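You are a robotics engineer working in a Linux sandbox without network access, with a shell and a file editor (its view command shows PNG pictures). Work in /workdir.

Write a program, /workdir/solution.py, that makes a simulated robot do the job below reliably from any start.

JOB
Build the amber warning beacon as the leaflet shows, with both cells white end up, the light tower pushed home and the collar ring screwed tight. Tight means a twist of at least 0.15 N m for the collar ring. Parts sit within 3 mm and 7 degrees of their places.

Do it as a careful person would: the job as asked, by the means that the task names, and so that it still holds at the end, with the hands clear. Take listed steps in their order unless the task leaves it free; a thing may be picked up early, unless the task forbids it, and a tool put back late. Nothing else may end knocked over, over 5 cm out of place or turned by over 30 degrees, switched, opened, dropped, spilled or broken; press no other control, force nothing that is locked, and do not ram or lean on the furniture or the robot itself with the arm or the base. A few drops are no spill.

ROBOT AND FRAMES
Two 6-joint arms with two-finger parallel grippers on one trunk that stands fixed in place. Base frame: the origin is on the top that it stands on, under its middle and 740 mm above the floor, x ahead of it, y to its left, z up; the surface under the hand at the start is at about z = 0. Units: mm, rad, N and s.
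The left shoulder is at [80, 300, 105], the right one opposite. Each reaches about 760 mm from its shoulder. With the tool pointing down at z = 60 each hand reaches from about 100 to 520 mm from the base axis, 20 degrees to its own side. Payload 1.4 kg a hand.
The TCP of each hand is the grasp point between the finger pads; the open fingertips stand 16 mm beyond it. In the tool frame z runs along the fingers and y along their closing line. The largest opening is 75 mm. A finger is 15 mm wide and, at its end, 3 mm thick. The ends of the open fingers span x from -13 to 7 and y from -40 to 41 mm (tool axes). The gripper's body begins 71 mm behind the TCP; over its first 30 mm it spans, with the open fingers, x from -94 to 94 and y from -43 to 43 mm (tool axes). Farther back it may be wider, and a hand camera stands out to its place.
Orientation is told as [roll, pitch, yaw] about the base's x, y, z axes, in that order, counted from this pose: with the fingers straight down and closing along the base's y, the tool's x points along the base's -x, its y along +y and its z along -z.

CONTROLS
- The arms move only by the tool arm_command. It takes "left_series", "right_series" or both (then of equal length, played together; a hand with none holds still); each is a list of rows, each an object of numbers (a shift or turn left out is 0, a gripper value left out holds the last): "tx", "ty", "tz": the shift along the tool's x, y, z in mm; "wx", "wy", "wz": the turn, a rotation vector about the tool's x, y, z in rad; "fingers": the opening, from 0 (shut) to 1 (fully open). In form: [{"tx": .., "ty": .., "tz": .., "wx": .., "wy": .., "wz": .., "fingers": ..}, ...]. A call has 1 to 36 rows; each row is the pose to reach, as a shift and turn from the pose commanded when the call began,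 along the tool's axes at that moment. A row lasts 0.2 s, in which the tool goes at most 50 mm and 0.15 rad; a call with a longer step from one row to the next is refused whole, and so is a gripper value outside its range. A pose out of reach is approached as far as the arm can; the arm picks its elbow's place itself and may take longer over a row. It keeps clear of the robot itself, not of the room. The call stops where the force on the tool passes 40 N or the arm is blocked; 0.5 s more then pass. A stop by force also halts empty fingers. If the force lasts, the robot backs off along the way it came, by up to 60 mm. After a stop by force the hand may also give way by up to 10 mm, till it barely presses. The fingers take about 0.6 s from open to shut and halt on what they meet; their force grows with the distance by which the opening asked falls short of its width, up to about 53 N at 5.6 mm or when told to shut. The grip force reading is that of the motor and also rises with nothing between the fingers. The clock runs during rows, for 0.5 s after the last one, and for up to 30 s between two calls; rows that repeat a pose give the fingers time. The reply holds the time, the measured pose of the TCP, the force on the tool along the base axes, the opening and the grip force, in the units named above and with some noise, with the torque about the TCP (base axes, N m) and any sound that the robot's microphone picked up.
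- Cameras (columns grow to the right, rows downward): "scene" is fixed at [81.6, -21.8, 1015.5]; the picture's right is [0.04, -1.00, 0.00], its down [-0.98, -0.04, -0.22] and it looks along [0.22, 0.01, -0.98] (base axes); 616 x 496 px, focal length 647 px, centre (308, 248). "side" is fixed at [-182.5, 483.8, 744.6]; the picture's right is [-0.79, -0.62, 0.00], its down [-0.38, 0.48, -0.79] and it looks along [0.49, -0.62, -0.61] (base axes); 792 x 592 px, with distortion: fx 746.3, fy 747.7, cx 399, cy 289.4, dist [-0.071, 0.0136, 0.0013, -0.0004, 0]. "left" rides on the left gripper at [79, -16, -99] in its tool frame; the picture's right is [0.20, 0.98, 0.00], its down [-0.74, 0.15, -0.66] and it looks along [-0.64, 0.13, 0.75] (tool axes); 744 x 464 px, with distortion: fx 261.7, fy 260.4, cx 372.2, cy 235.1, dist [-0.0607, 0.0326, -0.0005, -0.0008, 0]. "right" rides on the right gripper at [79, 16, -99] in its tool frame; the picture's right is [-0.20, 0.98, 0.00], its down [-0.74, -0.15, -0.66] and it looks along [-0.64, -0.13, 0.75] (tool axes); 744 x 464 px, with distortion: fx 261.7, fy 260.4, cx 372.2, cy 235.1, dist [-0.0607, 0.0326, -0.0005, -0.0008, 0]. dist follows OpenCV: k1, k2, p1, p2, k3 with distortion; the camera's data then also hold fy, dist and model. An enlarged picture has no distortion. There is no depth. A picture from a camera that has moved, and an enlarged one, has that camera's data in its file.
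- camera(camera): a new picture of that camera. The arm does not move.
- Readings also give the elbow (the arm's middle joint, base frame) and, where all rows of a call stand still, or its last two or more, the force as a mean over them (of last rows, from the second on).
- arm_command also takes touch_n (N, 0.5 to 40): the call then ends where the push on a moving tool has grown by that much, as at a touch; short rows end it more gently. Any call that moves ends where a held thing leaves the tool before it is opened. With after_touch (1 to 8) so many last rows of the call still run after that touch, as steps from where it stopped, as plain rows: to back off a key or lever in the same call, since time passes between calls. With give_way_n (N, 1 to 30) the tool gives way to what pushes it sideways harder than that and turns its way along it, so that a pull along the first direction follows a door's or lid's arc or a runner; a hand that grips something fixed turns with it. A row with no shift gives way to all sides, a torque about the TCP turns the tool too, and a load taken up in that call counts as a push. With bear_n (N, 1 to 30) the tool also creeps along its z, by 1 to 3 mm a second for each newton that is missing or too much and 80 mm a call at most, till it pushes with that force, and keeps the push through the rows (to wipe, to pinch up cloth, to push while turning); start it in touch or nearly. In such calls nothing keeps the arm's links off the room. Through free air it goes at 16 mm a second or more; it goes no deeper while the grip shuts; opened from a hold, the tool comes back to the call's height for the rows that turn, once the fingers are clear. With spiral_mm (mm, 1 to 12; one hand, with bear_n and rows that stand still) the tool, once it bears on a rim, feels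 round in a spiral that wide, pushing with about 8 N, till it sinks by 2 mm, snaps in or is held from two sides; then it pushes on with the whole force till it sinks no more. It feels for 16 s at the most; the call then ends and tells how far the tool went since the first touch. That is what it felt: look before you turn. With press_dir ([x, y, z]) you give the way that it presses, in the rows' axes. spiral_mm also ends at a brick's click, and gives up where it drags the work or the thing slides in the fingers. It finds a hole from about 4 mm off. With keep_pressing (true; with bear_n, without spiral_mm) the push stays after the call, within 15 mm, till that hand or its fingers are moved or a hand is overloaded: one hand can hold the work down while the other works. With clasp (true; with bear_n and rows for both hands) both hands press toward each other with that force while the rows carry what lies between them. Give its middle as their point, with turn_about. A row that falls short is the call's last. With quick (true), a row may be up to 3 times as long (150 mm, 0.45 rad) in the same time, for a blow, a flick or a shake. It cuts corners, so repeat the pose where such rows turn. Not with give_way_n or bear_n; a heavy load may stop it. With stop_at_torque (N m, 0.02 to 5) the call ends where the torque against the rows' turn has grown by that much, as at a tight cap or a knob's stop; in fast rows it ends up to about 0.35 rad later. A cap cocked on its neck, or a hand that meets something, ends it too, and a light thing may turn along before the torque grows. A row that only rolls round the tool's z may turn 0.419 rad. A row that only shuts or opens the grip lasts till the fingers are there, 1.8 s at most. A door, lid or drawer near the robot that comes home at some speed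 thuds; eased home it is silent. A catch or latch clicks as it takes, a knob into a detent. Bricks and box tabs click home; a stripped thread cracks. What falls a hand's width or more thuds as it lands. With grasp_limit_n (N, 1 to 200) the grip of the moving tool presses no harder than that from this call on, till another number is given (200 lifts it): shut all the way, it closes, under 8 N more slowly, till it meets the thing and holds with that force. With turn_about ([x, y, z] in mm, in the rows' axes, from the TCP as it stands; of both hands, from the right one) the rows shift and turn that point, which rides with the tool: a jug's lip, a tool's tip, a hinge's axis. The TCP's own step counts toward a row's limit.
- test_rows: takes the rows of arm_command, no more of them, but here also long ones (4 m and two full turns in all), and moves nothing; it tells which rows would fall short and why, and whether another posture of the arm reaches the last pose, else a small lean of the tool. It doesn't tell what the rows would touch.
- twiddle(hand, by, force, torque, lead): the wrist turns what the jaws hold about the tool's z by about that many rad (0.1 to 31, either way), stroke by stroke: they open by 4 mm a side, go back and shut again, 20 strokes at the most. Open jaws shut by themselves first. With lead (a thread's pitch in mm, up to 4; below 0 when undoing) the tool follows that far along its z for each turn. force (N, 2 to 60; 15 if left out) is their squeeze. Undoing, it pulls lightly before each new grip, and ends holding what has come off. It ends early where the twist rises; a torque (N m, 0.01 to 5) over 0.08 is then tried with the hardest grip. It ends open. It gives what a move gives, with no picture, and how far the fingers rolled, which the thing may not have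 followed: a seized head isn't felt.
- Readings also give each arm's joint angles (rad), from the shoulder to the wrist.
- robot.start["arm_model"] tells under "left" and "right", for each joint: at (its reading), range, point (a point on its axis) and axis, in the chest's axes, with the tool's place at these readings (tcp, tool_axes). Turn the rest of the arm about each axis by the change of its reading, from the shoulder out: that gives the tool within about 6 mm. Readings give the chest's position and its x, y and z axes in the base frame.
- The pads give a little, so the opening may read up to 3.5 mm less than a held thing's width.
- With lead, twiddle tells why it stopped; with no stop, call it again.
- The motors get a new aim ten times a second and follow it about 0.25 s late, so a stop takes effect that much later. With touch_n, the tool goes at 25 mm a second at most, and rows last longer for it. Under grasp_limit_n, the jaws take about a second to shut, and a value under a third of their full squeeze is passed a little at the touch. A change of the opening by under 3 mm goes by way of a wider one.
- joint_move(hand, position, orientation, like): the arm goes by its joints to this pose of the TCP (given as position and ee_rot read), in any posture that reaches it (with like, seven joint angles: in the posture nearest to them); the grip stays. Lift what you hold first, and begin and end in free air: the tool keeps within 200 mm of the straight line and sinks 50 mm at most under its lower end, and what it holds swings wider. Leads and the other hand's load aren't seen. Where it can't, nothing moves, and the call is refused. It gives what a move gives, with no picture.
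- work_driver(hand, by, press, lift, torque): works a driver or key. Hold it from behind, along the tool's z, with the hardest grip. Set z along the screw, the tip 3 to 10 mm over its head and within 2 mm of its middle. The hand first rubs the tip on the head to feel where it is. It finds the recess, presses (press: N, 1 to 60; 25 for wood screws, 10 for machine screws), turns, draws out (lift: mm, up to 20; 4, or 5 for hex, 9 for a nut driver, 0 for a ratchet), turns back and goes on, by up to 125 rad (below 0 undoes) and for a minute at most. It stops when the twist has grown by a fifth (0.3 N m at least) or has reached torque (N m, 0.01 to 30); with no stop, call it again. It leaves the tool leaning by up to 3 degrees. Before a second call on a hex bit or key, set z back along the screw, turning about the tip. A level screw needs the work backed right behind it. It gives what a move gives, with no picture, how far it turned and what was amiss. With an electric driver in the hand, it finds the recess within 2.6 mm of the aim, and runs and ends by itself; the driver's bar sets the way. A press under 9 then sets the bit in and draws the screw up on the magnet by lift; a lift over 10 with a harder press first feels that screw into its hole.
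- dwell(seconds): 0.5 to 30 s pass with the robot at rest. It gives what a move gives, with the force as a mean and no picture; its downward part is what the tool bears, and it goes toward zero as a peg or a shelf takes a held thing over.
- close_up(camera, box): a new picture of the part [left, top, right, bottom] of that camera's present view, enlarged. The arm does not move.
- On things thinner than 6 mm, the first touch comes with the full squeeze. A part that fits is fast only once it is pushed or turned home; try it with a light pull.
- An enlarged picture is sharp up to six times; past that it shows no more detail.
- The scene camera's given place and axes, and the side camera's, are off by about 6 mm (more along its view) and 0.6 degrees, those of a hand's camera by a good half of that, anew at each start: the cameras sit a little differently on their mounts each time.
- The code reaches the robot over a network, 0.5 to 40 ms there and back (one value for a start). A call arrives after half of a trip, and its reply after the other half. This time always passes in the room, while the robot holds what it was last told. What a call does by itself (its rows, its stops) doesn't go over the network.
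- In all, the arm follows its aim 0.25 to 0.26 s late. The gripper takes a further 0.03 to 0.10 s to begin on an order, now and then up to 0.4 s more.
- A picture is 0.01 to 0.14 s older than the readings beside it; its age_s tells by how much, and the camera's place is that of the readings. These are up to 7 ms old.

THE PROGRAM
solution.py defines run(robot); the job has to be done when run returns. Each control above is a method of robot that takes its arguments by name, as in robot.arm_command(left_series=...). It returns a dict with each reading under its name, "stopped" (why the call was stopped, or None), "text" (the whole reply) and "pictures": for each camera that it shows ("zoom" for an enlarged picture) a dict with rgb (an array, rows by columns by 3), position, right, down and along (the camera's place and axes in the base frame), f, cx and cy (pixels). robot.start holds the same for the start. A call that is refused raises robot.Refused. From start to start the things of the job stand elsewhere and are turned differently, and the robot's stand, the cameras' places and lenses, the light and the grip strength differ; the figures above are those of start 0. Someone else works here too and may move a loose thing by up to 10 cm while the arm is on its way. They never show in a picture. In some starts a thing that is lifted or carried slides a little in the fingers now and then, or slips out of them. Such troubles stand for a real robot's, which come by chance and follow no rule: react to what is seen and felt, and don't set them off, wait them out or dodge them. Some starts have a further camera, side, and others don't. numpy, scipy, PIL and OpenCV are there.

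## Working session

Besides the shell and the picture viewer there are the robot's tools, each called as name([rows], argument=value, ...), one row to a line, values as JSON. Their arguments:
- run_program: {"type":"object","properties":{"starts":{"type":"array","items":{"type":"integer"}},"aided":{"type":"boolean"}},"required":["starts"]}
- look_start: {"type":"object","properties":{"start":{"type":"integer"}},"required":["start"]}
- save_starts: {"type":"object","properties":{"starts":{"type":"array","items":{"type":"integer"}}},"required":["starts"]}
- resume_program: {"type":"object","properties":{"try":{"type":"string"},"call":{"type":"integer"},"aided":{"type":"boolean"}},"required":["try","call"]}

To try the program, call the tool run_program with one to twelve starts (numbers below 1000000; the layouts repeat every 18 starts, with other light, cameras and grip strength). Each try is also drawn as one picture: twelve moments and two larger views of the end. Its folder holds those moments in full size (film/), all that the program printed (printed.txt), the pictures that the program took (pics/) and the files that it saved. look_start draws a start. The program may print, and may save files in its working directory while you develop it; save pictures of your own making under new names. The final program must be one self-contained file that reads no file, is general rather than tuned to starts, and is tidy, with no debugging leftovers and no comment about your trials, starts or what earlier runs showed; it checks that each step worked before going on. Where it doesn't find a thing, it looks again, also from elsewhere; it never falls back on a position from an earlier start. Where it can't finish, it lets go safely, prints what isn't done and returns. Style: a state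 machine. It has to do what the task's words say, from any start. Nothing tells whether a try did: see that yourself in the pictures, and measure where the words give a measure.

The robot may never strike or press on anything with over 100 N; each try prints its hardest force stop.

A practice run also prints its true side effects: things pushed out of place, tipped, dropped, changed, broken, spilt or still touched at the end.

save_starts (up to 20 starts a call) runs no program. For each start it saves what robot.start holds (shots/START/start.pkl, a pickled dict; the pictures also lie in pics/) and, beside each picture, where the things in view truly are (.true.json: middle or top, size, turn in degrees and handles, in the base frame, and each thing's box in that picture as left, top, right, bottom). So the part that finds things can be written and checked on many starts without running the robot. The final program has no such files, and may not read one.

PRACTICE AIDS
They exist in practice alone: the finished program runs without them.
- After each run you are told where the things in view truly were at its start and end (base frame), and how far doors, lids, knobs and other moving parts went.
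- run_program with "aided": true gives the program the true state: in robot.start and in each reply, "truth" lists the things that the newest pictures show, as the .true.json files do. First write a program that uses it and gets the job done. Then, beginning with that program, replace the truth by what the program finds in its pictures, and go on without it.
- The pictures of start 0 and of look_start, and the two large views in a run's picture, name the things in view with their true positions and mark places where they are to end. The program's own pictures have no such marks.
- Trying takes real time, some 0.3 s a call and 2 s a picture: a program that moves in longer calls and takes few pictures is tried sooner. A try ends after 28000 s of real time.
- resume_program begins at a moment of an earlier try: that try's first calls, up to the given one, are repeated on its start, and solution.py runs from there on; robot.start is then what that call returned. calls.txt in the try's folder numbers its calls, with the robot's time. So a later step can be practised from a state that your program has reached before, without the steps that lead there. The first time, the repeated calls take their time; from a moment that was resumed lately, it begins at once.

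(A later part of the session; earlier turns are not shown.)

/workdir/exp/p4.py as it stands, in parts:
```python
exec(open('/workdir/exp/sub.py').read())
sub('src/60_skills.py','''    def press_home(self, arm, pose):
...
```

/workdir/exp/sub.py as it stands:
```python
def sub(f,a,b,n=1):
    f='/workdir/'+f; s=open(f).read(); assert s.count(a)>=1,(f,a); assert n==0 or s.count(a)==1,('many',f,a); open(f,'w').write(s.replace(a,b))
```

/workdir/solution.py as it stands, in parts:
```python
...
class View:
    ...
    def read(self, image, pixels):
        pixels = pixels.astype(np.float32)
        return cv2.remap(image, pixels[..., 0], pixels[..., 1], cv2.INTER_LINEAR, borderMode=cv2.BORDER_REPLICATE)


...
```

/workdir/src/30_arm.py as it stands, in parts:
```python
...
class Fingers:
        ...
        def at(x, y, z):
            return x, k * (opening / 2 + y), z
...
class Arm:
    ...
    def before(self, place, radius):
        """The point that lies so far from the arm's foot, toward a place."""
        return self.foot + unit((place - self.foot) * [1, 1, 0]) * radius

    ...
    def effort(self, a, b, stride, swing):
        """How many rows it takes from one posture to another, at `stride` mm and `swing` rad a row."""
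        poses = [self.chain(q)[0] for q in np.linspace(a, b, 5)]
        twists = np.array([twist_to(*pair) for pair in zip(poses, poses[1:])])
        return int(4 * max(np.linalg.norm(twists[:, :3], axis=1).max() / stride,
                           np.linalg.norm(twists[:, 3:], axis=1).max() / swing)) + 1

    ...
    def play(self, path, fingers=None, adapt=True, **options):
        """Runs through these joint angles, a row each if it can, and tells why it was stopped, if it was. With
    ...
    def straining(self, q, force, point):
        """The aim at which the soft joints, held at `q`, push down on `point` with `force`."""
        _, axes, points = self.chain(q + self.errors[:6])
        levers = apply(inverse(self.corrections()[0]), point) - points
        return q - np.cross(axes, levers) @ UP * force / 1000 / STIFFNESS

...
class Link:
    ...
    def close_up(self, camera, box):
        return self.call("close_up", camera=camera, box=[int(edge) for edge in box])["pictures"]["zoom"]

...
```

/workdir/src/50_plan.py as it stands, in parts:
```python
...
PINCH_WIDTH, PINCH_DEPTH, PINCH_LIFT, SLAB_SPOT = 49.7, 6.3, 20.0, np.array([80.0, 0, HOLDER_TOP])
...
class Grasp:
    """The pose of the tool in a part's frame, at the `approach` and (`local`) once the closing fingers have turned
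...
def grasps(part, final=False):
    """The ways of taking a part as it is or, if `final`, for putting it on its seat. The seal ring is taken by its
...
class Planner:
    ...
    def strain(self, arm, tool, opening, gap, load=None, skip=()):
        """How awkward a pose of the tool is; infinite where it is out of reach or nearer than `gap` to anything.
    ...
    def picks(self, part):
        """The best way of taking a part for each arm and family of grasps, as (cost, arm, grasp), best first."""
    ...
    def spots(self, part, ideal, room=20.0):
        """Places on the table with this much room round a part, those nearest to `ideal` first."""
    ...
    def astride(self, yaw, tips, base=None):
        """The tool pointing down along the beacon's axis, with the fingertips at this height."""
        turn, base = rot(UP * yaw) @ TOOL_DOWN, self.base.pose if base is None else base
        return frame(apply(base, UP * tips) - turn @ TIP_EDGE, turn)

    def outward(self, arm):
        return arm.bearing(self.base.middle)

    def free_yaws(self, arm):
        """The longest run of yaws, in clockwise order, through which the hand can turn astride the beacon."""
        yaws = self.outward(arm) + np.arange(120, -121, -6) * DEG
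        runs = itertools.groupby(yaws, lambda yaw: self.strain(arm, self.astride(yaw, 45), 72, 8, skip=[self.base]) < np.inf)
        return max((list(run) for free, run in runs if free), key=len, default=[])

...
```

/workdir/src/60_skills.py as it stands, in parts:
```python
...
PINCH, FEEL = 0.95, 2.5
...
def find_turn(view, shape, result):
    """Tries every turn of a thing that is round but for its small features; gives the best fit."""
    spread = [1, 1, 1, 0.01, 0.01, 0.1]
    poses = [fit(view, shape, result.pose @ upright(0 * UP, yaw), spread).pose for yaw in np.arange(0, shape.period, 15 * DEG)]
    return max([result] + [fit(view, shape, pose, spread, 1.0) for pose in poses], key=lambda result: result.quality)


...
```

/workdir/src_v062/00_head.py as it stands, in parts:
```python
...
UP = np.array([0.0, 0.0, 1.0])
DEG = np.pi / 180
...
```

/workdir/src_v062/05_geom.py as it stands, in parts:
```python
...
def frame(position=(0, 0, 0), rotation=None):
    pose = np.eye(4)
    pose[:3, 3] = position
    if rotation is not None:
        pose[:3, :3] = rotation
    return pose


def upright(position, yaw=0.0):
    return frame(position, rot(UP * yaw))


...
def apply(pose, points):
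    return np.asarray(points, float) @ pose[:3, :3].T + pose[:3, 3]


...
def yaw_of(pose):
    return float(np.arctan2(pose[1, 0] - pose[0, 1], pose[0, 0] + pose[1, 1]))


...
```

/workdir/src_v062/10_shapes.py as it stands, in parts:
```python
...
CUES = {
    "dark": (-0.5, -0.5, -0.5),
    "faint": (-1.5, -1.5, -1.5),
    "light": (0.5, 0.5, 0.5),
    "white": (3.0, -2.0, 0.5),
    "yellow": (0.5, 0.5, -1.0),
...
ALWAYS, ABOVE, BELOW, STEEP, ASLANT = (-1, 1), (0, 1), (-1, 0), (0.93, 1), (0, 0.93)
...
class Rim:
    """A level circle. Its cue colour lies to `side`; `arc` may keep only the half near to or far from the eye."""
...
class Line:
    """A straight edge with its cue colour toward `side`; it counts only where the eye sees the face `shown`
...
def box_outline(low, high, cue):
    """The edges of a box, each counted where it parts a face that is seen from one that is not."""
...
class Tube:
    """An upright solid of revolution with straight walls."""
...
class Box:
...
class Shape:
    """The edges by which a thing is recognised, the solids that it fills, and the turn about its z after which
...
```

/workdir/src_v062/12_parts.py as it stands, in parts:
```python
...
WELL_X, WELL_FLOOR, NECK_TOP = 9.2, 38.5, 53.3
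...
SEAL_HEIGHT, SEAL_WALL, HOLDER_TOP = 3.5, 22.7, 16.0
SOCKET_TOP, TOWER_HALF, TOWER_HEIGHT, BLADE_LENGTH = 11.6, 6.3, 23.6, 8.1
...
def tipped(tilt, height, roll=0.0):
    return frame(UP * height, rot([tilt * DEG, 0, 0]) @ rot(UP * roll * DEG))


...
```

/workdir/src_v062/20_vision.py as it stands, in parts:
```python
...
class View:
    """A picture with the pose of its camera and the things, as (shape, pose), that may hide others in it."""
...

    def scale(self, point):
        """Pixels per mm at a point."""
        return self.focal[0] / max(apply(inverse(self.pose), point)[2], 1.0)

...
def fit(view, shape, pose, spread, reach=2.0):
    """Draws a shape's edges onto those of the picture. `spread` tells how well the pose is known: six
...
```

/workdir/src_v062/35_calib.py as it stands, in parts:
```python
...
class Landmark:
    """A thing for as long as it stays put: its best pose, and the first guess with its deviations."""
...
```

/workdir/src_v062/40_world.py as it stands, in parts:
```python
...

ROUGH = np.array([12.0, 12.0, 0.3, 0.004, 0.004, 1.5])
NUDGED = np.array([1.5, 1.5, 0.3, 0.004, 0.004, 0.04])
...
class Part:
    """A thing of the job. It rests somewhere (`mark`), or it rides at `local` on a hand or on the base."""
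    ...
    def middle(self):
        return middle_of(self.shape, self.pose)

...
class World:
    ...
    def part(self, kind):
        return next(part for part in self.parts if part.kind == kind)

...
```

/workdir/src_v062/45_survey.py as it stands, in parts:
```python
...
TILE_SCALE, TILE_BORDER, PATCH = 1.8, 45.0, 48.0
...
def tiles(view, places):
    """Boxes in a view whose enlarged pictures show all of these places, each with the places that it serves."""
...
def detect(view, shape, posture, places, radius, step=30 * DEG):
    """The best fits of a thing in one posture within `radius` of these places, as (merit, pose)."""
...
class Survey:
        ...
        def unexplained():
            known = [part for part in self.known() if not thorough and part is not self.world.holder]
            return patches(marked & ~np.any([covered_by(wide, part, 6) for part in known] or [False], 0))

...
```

```bash
cd /workdir && cat src/10_shapes.py && ./build.sh && awk '{l=length($0); if(l>120) c++; if(l>m) m=l} END{print c, m}' solution.py && awk 'length($0)>120{print FILENAME":"FNR": "length($0)}' src/*.py | tr '\n' ' '; python - <<'E'
import ast,re,collections
src=open('/workdir/solution.py').read(); t=ast.parse(src)
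words=collections.Counter(re.findall(r'[A-Za-z_]\w*',src))
for n in ast.walk(t):
    if isinstance(n,(ast.FunctionDef,ast.ClassDef)) and words[n.name]<2: print('unused def',n.name)
    if isinstance(n,ast.Name) and isinstance(n.ctx,ast.Store) and words[n.id]<2: print('unused name',n.id,n.lineno)
    if isinstance(n,ast.Attribute) and isinstance(n.ctx,ast.Store) and words[n.attr]<2: print('unused attr',n.attr,n.lineno)
for f in ast.walk(t):
    if isinstance(f,ast.FunctionDef):
        st={n.id for n in ast.walk(f) if isinstance(n,ast.Name) and isinstance(n.ctx,ast.Store)}|{a.arg for a in f.args.args}
        ld={n.id for n in ast.walk(f) if isinstance(n,ast.Name) and isinstance(n.ctx,ast.Load)}
        u=st-ld-{'_','self'}
        if u: print(f.name,f.lineno,u)
E
```

```text
# ---------------------------------------------------------------- shapes

# What tells the two sides of an edge apart: weights on the logarithms of red, green and blue.
CUES = {
    "dark": (-0.5, -0.5, -0.5),
    "faint": (-1.5, -1.5, -1.5),
    "light": (0.5, 0.5, 0.5),
    "white": (3.0, -2.0, 0.5),
    "yellow": (0.5, 0.5, -1.0),
    "blue": (-1.0, 0.0, 1.0),
    "red": (1.5, -1.5, 0.0),
    "amber": (1.5, -0.5, -1.0),
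}
# From where an edge may count: ranges of the sine of the eye's elevation over it.
ALWAYS, ABOVE, BELOW, STEEP, ASLANT = (-1, 1), (0, 1), (-1, 0), (0.93, 1), (0, 0.93)
SIDES = {"in": (-1, 0), "out": (1, 0), "up": (0, 1), "down": (0, -1)}
CELL = 4.0
GRID = np.stack(np.meshgrid(np.arange(-60, 720, CELL), np.arange(-800, 700, CELL), [0.0], indexing="ij"), -1)[:, :, 0]


class Rim:
    """A level circle. Its cue colour lies to `side`; `arc` may keep only the half near to or far from the eye."""

    def __init__(self, radius, z, cue, side="in", arc=None, at=(0, 0), seen=ALWAYS):
        self.radius, self.centre, self.cue, self.side, self.arc = radius, np.array([*at, z], float), cue, side, arc
        self.seen = seen
        self.count = int(np.clip(2 * np.pi * radius / 1.4, 16, 90))

    def sample(self, eye):
        angles = (np.arange(self.count) + 0.5) * 2 * np.pi / self.count
        radial = np.stack([np.cos(angles), np.sin(angles), 0 * angles], 1)
        points = self.centre + self.radius * radial
        facing = (unit((eye - points) * [1, 1, 0]) * radial).sum(1)
        keep = {None: np.ones(self.count, bool), "near": facing > 0.12, "far": facing < 0.0}[self.arc]
        keep &= self.seen[0] <= unit(eye - self.centre)[2] <= self.seen[1]
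        outward, upward = SIDES[self.side]
        return points, np.cross(UP, radial), outward * radial + upward * UP, keep


class Flank:
    """The two outlines of an upright cylinder or cone, from (radius, z) `low` to `high`."""

    def __init__(self, low, high, cue, at=(0, 0)):
        self.low, self.high, self.cue, self.at = low, high, cue, np.array([*at, 0], float)
        self.count = int(np.clip(abs(high[1] - low[1]) / 1.4, 2, 24))

    def sample(self, eye):
        (r0, z0), (r1, z1) = self.low, self.high
        slope = (r1 - r0) / (z1 - z0)
        away = eye - self.at
        cosine = (r0 + slope * (away[2] - z0)) / max(np.hypot(*away[:2]), 1e-6)
        angles = np.arctan2(away[1], away[0]) + np.repeat([-1, 1], self.count) * np.arccos(np.clip(cosine, -1, 1))
        radial = np.stack([np.cos(angles), np.sin(angles), 0 * angles], 1)
        heights = np.tile((np.arange(self.count) + 0.5) / self.count, 2)[:, None] * (z1 - z0)
        points = self.at + (r0 + slope * heights) * radial + (z0 + heights) * UP
        return points, unit(UP + slope * radial), -radial, np.full(len(points), abs(cosine) < 0.95)


class Line:
    """A straight edge with its cue colour toward `side`; it counts only where the eye sees the face `shown`
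    and does not see the face `hidden` (both are outward normals)."""

    def __init__(self, start, end, cue, side, shown=None, hidden=None):
        self.start, self.end, self.side = np.array(start, float), np.array(end, float), np.array(side, float)
        self.cue, self.shown, self.hidden = cue, shown, hidden
        self.count = int(np.clip(norm(self.end - self.start) / 1.4, 2, 24))

    def sample(self, eye):
        along = self.end - self.start
        points = self.start + (np.arange(self.count)[:, None] + 0.5) / self.count * along
        sight = unit(eye - self.start - along / 2)
        keep = ((self.shown is None or sight @ self.shown > 0.15)
                and (self.hidden is None or sight @ self.hidden < 0.02))
        ones = np.ones((self.count, 1))
        return points, ones * unit(along), ones * self.side, np.full(self.count, keep)


def caps(low, high, cue):
    """The arcs that close the outline of a round thing at its foot and at its top, each given as (radius, z)."""
    return [Rim(*low, cue, "up", "near", seen=ABOVE), Rim(*high, cue, "in", "far", seen=ABOVE),
            Rim(*low, cue, "in", "far", seen=BELOW), Rim(*high, cue, "down", "near", seen=BELOW)]


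def outline(corners, cue, shown):
    """The edges of a flat polygon filled with the cue colour."""
    corners = np.array(corners, float)
    return [Line(a, b, cue, corners.mean(0) - (a + b) / 2, shown=np.array(shown, float))
            for a, b in zip(corners, np.roll(corners, -1, 0))]


def box_outline(low, high, cue):
    """The edges of a box, each counted where it parts a face that is seen from one that is not."""
    bounds, axes, edges = np.array([low, high], float), np.eye(3), []
    for face, other in itertools.permutations(range(3), 2):
        along = 3 - face - other
        for i, j in itertools.product((0, 1), repeat=2):
            ends = np.zeros((2, 3))
            ends[:, face], ends[:, other], ends[:, along] = bounds[i, face], bounds[j, other], bounds[:, along]
            shown, hidden = (2 * i - 1) * axes[face], (2 * j - 1) * axes[other]
            edges.append(Line(*ends, cue, -hidden, shown, hidden))
    return edges


class Tube:
    """An upright solid of revolution with straight walls."""

    def __init__(self, radius, z0, z1, bore=0.0, at=(0, 0)):
        self.radius, self.z0, self.z1, self.bore, self.at = radius, z0, z1, bore, at

    def distance(self, points):
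        r = np.hypot(points[..., 0] - self.at[0], points[..., 1] - self.at[1])
        sideways = np.maximum(r - self.radius, self.bore - r) if self.bore else r - self.radius
        return np.maximum(sideways, np.maximum(self.z0 - points[..., 2], points[..., 2] - self.z1))


class Box:
    def __init__(self, low, high):
        self.low, self.high = np.array(low, float), np.array(high, float)

    def distance(self, points):
        return np.maximum(self.low - points, points - self.high).max(-1)


class Relief:
    """What stands on the marked cells of the table's grid: up to `height`, leaning away from the free cells."""

    def __init__(self, marked, height, lean=0.0):
        self.gaps = CELL * (ndimage.distance_transform_edt(~marked) - ndimage.distance_transform_edt(marked))
        self.height, self.lean = height, lean

    def distance(self, points):
        gaps, z = self.gaps[cells_at(points)], points[..., 2]
        return np.maximum(gaps * np.cos(self.lean) + z * np.sin(self.lean), z - self.height)


def cells_at(points):
    index = np.rint((points[..., :2] - GRID[0, 0, :2]) / CELL).astype(int)
    return tuple(np.moveaxis(np.clip(index, 0, np.array(GRID.shape[:2]) - 1), -1, 0))


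class Moved:
    """An edge or a solid of one thing, at the pose that this has on another."""

    def __init__(self, item, pose):
        self.item, self.pose, self.cue = item, pose, getattr(item, "cue", None)

    def distance(self, points):
        return self.item.distance(apply(inverse(self.pose), points))

    def sample(self, eye):
        points, tangents, sides, keep = self.item.sample(apply(inverse(self.pose), eye))
        return apply(self.pose, points), tangents @ self.pose[:3, :3].T, sides @ self.pose[:3, :3].T, keep


class Shape:
    """The edges by which a thing is recognised, the solids that it fills, and the turn about its z after which
    it looks the same again (0 for a round thing)."""

    def __init__(self, edges, solids, period=0.0):
        self.edges, self.solids, self.period = edges, solids, period
        if edges:
            samples = [edge.sample(np.array([300.0, 0, 300]))[0] for edge in edges]
            self.cues = np.concatenate([[list(CUES).index(edge.cue)] * len(points) for edge, points in zip(edges, samples)])
            self.cloud = np.vstack(samples)[::3]

    def distance(self, points):
        return np.min([solid.distance(points) for solid in self.solids], 0)

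    def sample(self, eye):
        return [np.concatenate(column) for column in zip(*(edge.sample(eye) for edge in self.edges))]


2598 solution.py
28 133
src/10_shapes.py:163: 124 src/12_parts.py:1: 121 src/12_parts.py:8: 122 src/12_parts.py:42: 121 src/12_parts.py:56: 121 src/12_parts.py:83: 133 src/12_parts.py:94: 125 src/20_vision.py:176: 124 src/30_arm.py:35: 122 src/30_arm.py:218: 123 src/40_world.py:26: 121 src/40_world.py:73: 124 src/45_survey.py:204: 122 src/45_survey.py:212: 129 src/50_plan.py:6: 122 src/50_plan.py:73: 132 src/50_plan.py:75: 121 src/50_plan.py:80: 125 src/50_plan.py:205: 121 src/50_plan.py:206: 126 src/50_plan.py:232: 126 src/50_plan.py:287: 133 src/50_plan.py:314: 125 src/50_plan.py:347: 126 src/60_skills.py:34: 127 src/60_skills.py:245: 129 src/60_skills.py:397: 124 src/60_skills.py:449: 124 unused def on_plane
```

```bash
cd /workdir && grep -rn "on_plane" exp/dev.py exp/common.py src | head; awk 'length($0)>120{print FILENAME":"FNR": "$0}' src/*.py
```

```text
src/20_vision.py:36:    def on_plane(self, pixels, z):
src/10_shapes.py:163:             self.cues = np.concatenate([[list(CUES).index(edge.cue)] * len(points) for edge, points in zip(edges, samples)])
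src/12_parts.py:1: # ---------------------------------------------------------------- the parts, each in its own frame (z up, 0 at its foot)
src/12_parts.py:8: SEAT_HEIGHTS = {"cell": WELL_FLOOR, "board": 66.0, "tower": 66.0 + SOCKET_TOP, "seal": 46.0, "lens": 50.0, "collar": 41.5}
src/12_parts.py:42:         edges += [Rim(3.25, 1.3, "yellow", at=(0, y), seen=ABOVE), Rim(2.3, 1.3, "yellow", "out", at=(0, y), seen=ABOVE),
src/12_parts.py:56:         edges += [Line((x + k * 1.52, 0, 0), (x + k * 1.52, 0, 2 - BLADE_LENGTH), "yellow", (-k, 0, 0)) for k in (-1, 1)]
src/12_parts.py:83:     return Shape(box_outline(*slab, "red") + pockets, [Box((-36, -38, 0), (112, 38, 3)), Box(*slab), Tube(19.5, 0, 29.5)], 2 * np.pi)
src/12_parts.py:94:     "cell": [frame(), tipped(90, 7.5)], "tower": [tipped(90, 6.65), tipped(90, 6.65, 90)], "seal": [frame(UP * 25), frame()]}
src/20_vision.py:176:     return max((fit(view, shape, guess, doubt, 1.0) for guess in guesses), key=lambda result: result.quality * result.count)
src/30_arm.py:35:                   Line(at(5.5, 0, 15.7), at(-3.2, 0, 15.7), "dark", -UP), Line(at(7, 1, 16), at(7, 1.8, 16), "dark", -UP),
src/30_arm.py:218:         path = [q for a, b in zip([self.aim, *path], path) for q in np.linspace(a, b, self.effort(a, b, 46, 0.14) + 1)[1:]]
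src/40_world.py:26:         self.mark, self.parent, self.local, self.margin, self.lost = Landmark(pose, spread), None, None, spread[0], False
src/40_world.py:73:         self.parts = [Part(kind) for kind in ("base", "cell", "cell", "board", "tower", "seal", "lens", "collar", "holder")]
src/45_survey.py:204:         zooms = [(View(self.link.close_up(camera, box), wide.pose), places) for box, places in tiles(wide, unexplained())]
src/45_survey.py:212:                         self.finds += [(merit, kind, pose) for merit, pose in detect(view, shape, posture, places, 0.72 * PATCH)]
src/50_plan.py:6:     at the heights `stops` above its seat, at the heights `rims` it could catch, and it is let go at one of `releases`."""
src/50_plan.py:73:         return [Grasp(part, tip, yaw, pitch * DEG, PINCH_WIDTH, abs(pitch) / 25, (yaw, pitch)) for yaw in YAWS for pitch in pitches]
src/50_plan.py:75:         return [Grasp(part, apply(pose @ upright(0 * UP, yaw), [0, side * SEAL_WALL, handling.tips]), yaw_of(pose) + yaw,
src/50_plan.py:80:         return [Grasp(part, tip, yaw_of(pose) + k * np.pi / 2, pitch * DEG, widths[k % 2], abs(pitch) / 25, (k, pitch), skew)
src/50_plan.py:205:         """The grasps by which a part can be put on its seat, as (cost, arm, grasp): the best, and all within so much."""
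src/50_plan.py:206:         options = [(grasp.cost + arm.handicap, arm, grasp) for arm, grasp in itertools.product(self.arms, grasps(part, True))]
src/50_plan.py:232:                 if any(self.pick_cost(arm, part, pose @ grasp.local, grasp) < grasp.cost + limit for _, arm, grasp in finals):
src/50_plan.py:287:                 if all(cost + self.strain(arm, tool, grasp.opening, 3, skip=[part, holder]) < picks[0][0] + limit for tool in tools):
src/50_plan.py:314:         runs = itertools.groupby(yaws, lambda yaw: self.strain(arm, self.astride(yaw, 45), 72, 8, skip=[self.base]) < np.inf)
src/50_plan.py:347:         for place, side in itertools.product([here, *self.spots(base, arm.before(here, 285))[:240:6]], (-30 * DEG, 30 * DEG)):
src/60_skills.py:34:     poses = [fit(view, shape, result.pose @ upright(0 * UP, yaw), spread).pose for yaw in np.arange(0, shape.period, 15 * DEG)]
src/60_skills.py:245:             self.pinched = np.clip(self.pinched + np.clip((force - PINCH) / 11, -0.1, 0.3), PINCH_WIDTH - 2.2, PINCH_WIDTH + 0.8)
src/60_skills.py:397:         """Closes the fingers lightly on the thread below the seal ring, which pushes it to the middle; twice, crosswise."""
src/60_skills.py:449:         if any(q is None for q in path) or arm.play([arm.straining(q, press, self.axis[:3, 3]) for q in path], adapt=False):
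```

```bash
cd /workdir && cp -r src src_v064 && python - <<'E'
exec(open('exp/sub.py').read())
sub('src/10_shapes.py','''            self.cues = np.concatenate([[list(CUES).index(edge.cue)] * len(points) for edge, points in zip(edges, samples)])''',
'''            self.cues = np.repeat([list(CUES).index(edge.cue) for edge in edges], [len(points) for points in samples])''')
sub('src/12_parts.py','the parts, each in its own frame (z up, 0 at its foot)','the parts, each with z = 0 at its foot')
sub('src/12_parts.py','''SEAT_HEIGHTS = {"cell": WELL_FLOOR, "board": 66.0, "tower": 66.0 + SOCKET_TOP, "seal": 46.0, "lens": 50.0, "collar": 41.5}''',
'''SEAT_HEIGHTS = {"cell": WELL_FLOOR, "board": 66.0, "tower": 66.0 + SOCKET_TOP,
                "seal": 46.0, "lens": 50.0, "collar": 41.5}''')
sub('src/12_parts.py','''seen=ABOVE), Rim(2.3, 1.3, "yellow", "out", at=(0, y), seen=ABOVE),''','''seen=ABOVE),
                  Rim(2.3, 1.3, "yellow", "out", at=(0, y), seen=ABOVE),''')
sub('src/12_parts.py','''"yellow", (-k, 0, 0)) for k in (-1, 1)]''','''"yellow", (-k, 0, 0))
                  for k in (-1, 1)]''')
sub('src/12_parts.py','''    return Shape(box_outline(*slab, "red") + pockets, [Box((-36, -38, 0), (112, 38, 3)), Box(*slab), Tube(19.5, 0, 29.5)], 2 * np.pi)''',
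'''    solids = [Box((-36, -38, 0), (112, 38, 3)), Box(*slab), Tube(19.5, 0, 29.5)]
    return Shape(box_outline(*slab, "red") + pockets, solids, 2 * np.pi)''')
sub('src/12_parts.py','''tipped(90, 6.65, 90)], "seal": [frame(UP * 25), frame()]}''','''tipped(90, 6.65, 90)],
    "seal": [frame(UP * 25), frame()]}''')
sub('src/20_vision.py','''    return max((fit(view, shape, guess, doubt, 1.0) for guess in guesses), key=lambda result: result.quality * result.count)''',
'''    results = [fit(view, shape, guess, doubt, 1.0) for guess in guesses]
    return max(results, key=lambda result: result.quality * result.count)''')
s=open('src/20_vision.py').read(); a=s.index('    def on_plane'); b=s.index('    def scale(self'); open('src/20_vision.py','w').write(s[:a]+s[b:])
sub('src/30_arm.py','''"dark", -UP), Line(at(7, 1, 16)''','''"dark", -UP),
                  Line(at(7, 1, 16)''')
sub('src/30_arm.py','''        path = [q for a, b in zip([self.aim, *path], path) for q in np.linspace(a, b, self.effort(a, b, 46, 0.14) + 1)[1:]]''',
'''        legs = zip([self.aim, *path], path)
        path = [q for a, b in legs for q in np.linspace(a, b, self.effort(a, b, 46, 0.14) + 1)[1:]]''')
sub('src/40_world.py','''        self.mark, self.parent, self.local, self.margin, self.lost = Landmark(pose, spread), None, None, spread[0], False''',
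'''        self.mark, self.parent, self.local, self.margin = Landmark(pose, spread), None, None, spread[0]
        self.lost = False''')
sub('src/40_world.py','''        self.parts = [Part(kind) for kind in ("base", "cell", "cell", "board", "tower", "seal", "lens", "collar", "holder")]''',
'''        self.parts = [Part(kind) for kind in ("base", *LEAFLET, "holder")]''')
sub('src/40_world.py','''ROUGH = np.array(''','''LEAFLET = "cell", "cell", "board", "tower", "seal", "lens", "collar"
ROUGH = np.array(''')
sub('src/45_survey.py','''        zooms = [(View(self.link.close_up(camera, box), wide.pose), places) for box, places in tiles(wide, unexplained())]''',
'''        zooms = [(View(self.link.close_up(camera, box), wide.pose), places)
                 for box, places in tiles(wide, unexplained())]''')
sub('src/45_survey.py','''                        self.finds += [(merit, kind, pose) for merit, pose in detect(view, shape, posture, places, 0.72 * PATCH)]''',
'''                        found = detect(view, shape, posture, places, 0.72 * PATCH)
                        self.finds += [(merit, kind, pose) for merit, pose in found]''')
sub('src/50_plan.py','''    at the heights `stops` above its seat, at the heights `rims` it could catch, and it is let go at one of `releases`."""''',
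'''    at the heights `stops` above its seat, could catch at the heights `rims`, and is let go at one of `releases`."""''')
sub('src/50_plan.py','''(yaw, pitch)) for yaw in YAWS for pitch in pitches]
    if part.kind == "seal":
        return [Grasp(part, apply(pose @ upright(0 * UP, yaw), [0, side * SEAL_WALL, handling.tips]), yaw_of(pose) + yaw,
                      pitch * DEG, handling.width, abs(pitch) / 15, (side, pitch))''','''(yaw, pitch))
                for yaw in YAWS for pitch in pitches]
    if part.kind == "seal":
        return [Grasp(part, apply(pose @ upright(0 * UP, yaw), [0, side * SEAL_WALL, handling.tips]),
                      yaw_of(pose) + yaw, pitch * DEG, handling.width, abs(pitch) / 15, (side, pitch))''')
sub('src/50_plan.py','''widths[k % 2], abs(pitch) / 25, (k, pitch), skew)
                for skew in skews for k in range(4)''','''widths[k % 2], abs(pitch) / 25,
                      (k, pitch), skew) for skew in skews for k in range(4)''')
sub('src/50_plan.py','''        """The grasps by which a part can be put on its seat, as (cost, arm, grasp): the best, and all within so much."""
        options = [(grasp.cost + arm.handicap, arm, grasp) for arm, grasp in itertools.product(self.arms, grasps(part, True))]''',
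'''        """The grasps by which a part can be seated, as (cost, arm, grasp): the best, and all within so much of it."""
        options = [(grasp.cost + arm.handicap, arm, grasp)
                   for arm, grasp in itertools.product(self.arms, grasps(part, final=True))]''')
sub('src/50_plan.py','''< grasp.cost + limit for _, arm, grasp in finals):''','''< grasp.cost + limit
                       for _, arm, grasp in finals):''')
sub('src/50_plan.py','''< picks[0][0] + limit for tool in tools):''','''< picks[0][0] + limit
                       for tool in tools):''')
sub('src/50_plan.py','''        yaws = self.outward(arm) + np.arange(120, -121, -6) * DEG
        runs = itertools.groupby(yaws, lambda yaw: self.strain(arm, self.astride(yaw, 45), 72, 8, skip=[self.base]) < np.inf)
        return max((list(run) for free, run in runs if free), key=len, default=[])''','''        def is_free(yaw):
            return self.strain(arm, self.astride(yaw, 45), 72, 8, skip=[self.base]) < np.inf

        runs = itertools.groupby(self.outward(arm) + np.arange(120, -121, -6) * DEG, is_free)
        return max((list(run) for free, run in runs if free), key=len, default=[])''')
sub('src/50_plan.py','''        for place, side in itertools.product([here, *self.spots(base, arm.before(here, 285))[:240:6]], (-30 * DEG, 30 * DEG)):''',
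'''        places = [here, *self.spots(base, arm.before(here, 285))[:240:6]]
        for place, side in itertools.product(places, (-30 * DEG, 30 * DEG)):''')
sub('src/60_skills.py','''    spread = [1, 1, 1, 0.01, 0.01, 0.1]
    poses = [fit(view, shape, result.pose @ upright(0 * UP, yaw), spread).pose for yaw in np.arange(0, shape.period, 15 * DEG)]''',
'''    spread, yaws = [1, 1, 1, 0.01, 0.01, 0.1], np.arange(0, shape.period, 15 * DEG)
    poses = [fit(view, shape, result.pose @ upright(0 * UP, yaw), spread).pose for yaw in yaws]''')
sub('src/60_skills.py','''            self.pinched = np.clip(self.pinched + np.clip((force - PINCH) / 11, -0.1, 0.3), PINCH_WIDTH - 2.2, PINCH_WIDTH + 0.8)''',
'''            wider = np.clip((force - PINCH) / 11, -0.1, 0.3)
            self.pinched = np.clip(self.pinched + wider, PINCH_WIDTH - 2.2, PINCH_WIDTH + 0.8)''')
sub('src/60_skills.py','''"""Closes the fingers lightly on the thread below the seal ring, which pushes it to the middle; twice, crosswise."""''',
'''"""Closes the fingers lightly on the thread, twice and crosswise, which pushes the seal ring to the middle."""''')
sub('src/60_skills.py','''        if any(q is None for q in path) or arm.play([arm.straining(q, press, self.axis[:3, 3]) for q in path], adapt=False):''',
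'''        aims = [arm.straining(q, press, self.axis[:3, 3]) for q in path if q is not None]
        if len(aims) < len(path) or arm.play(aims, adapt=False):''')
E
awk 'length($0)>120{print FILENAME":"FNR": "$0}' src/*.py; ./build.sh exp/dev.py && timeout 500 python exp/dry.py "[0,7]" "[1]" | tail -20
```

```text
2740 solution.py
0 1 cpu 73 base 220,-120,18 base>220,-120 tower(1,0)>355,-225 tower(0,-35) |
7 1 cpu 53 base 310,-195,-7 base>310,-195 tower(0,-6)>370,-360 tower(0,-35) |
```

```bash
cd /workdir && cp -r src src_v065 && grep -c RESUME solution.py && grep -n "^RESUME" solution.py
```

```text
3
2731:RESUME = None
```

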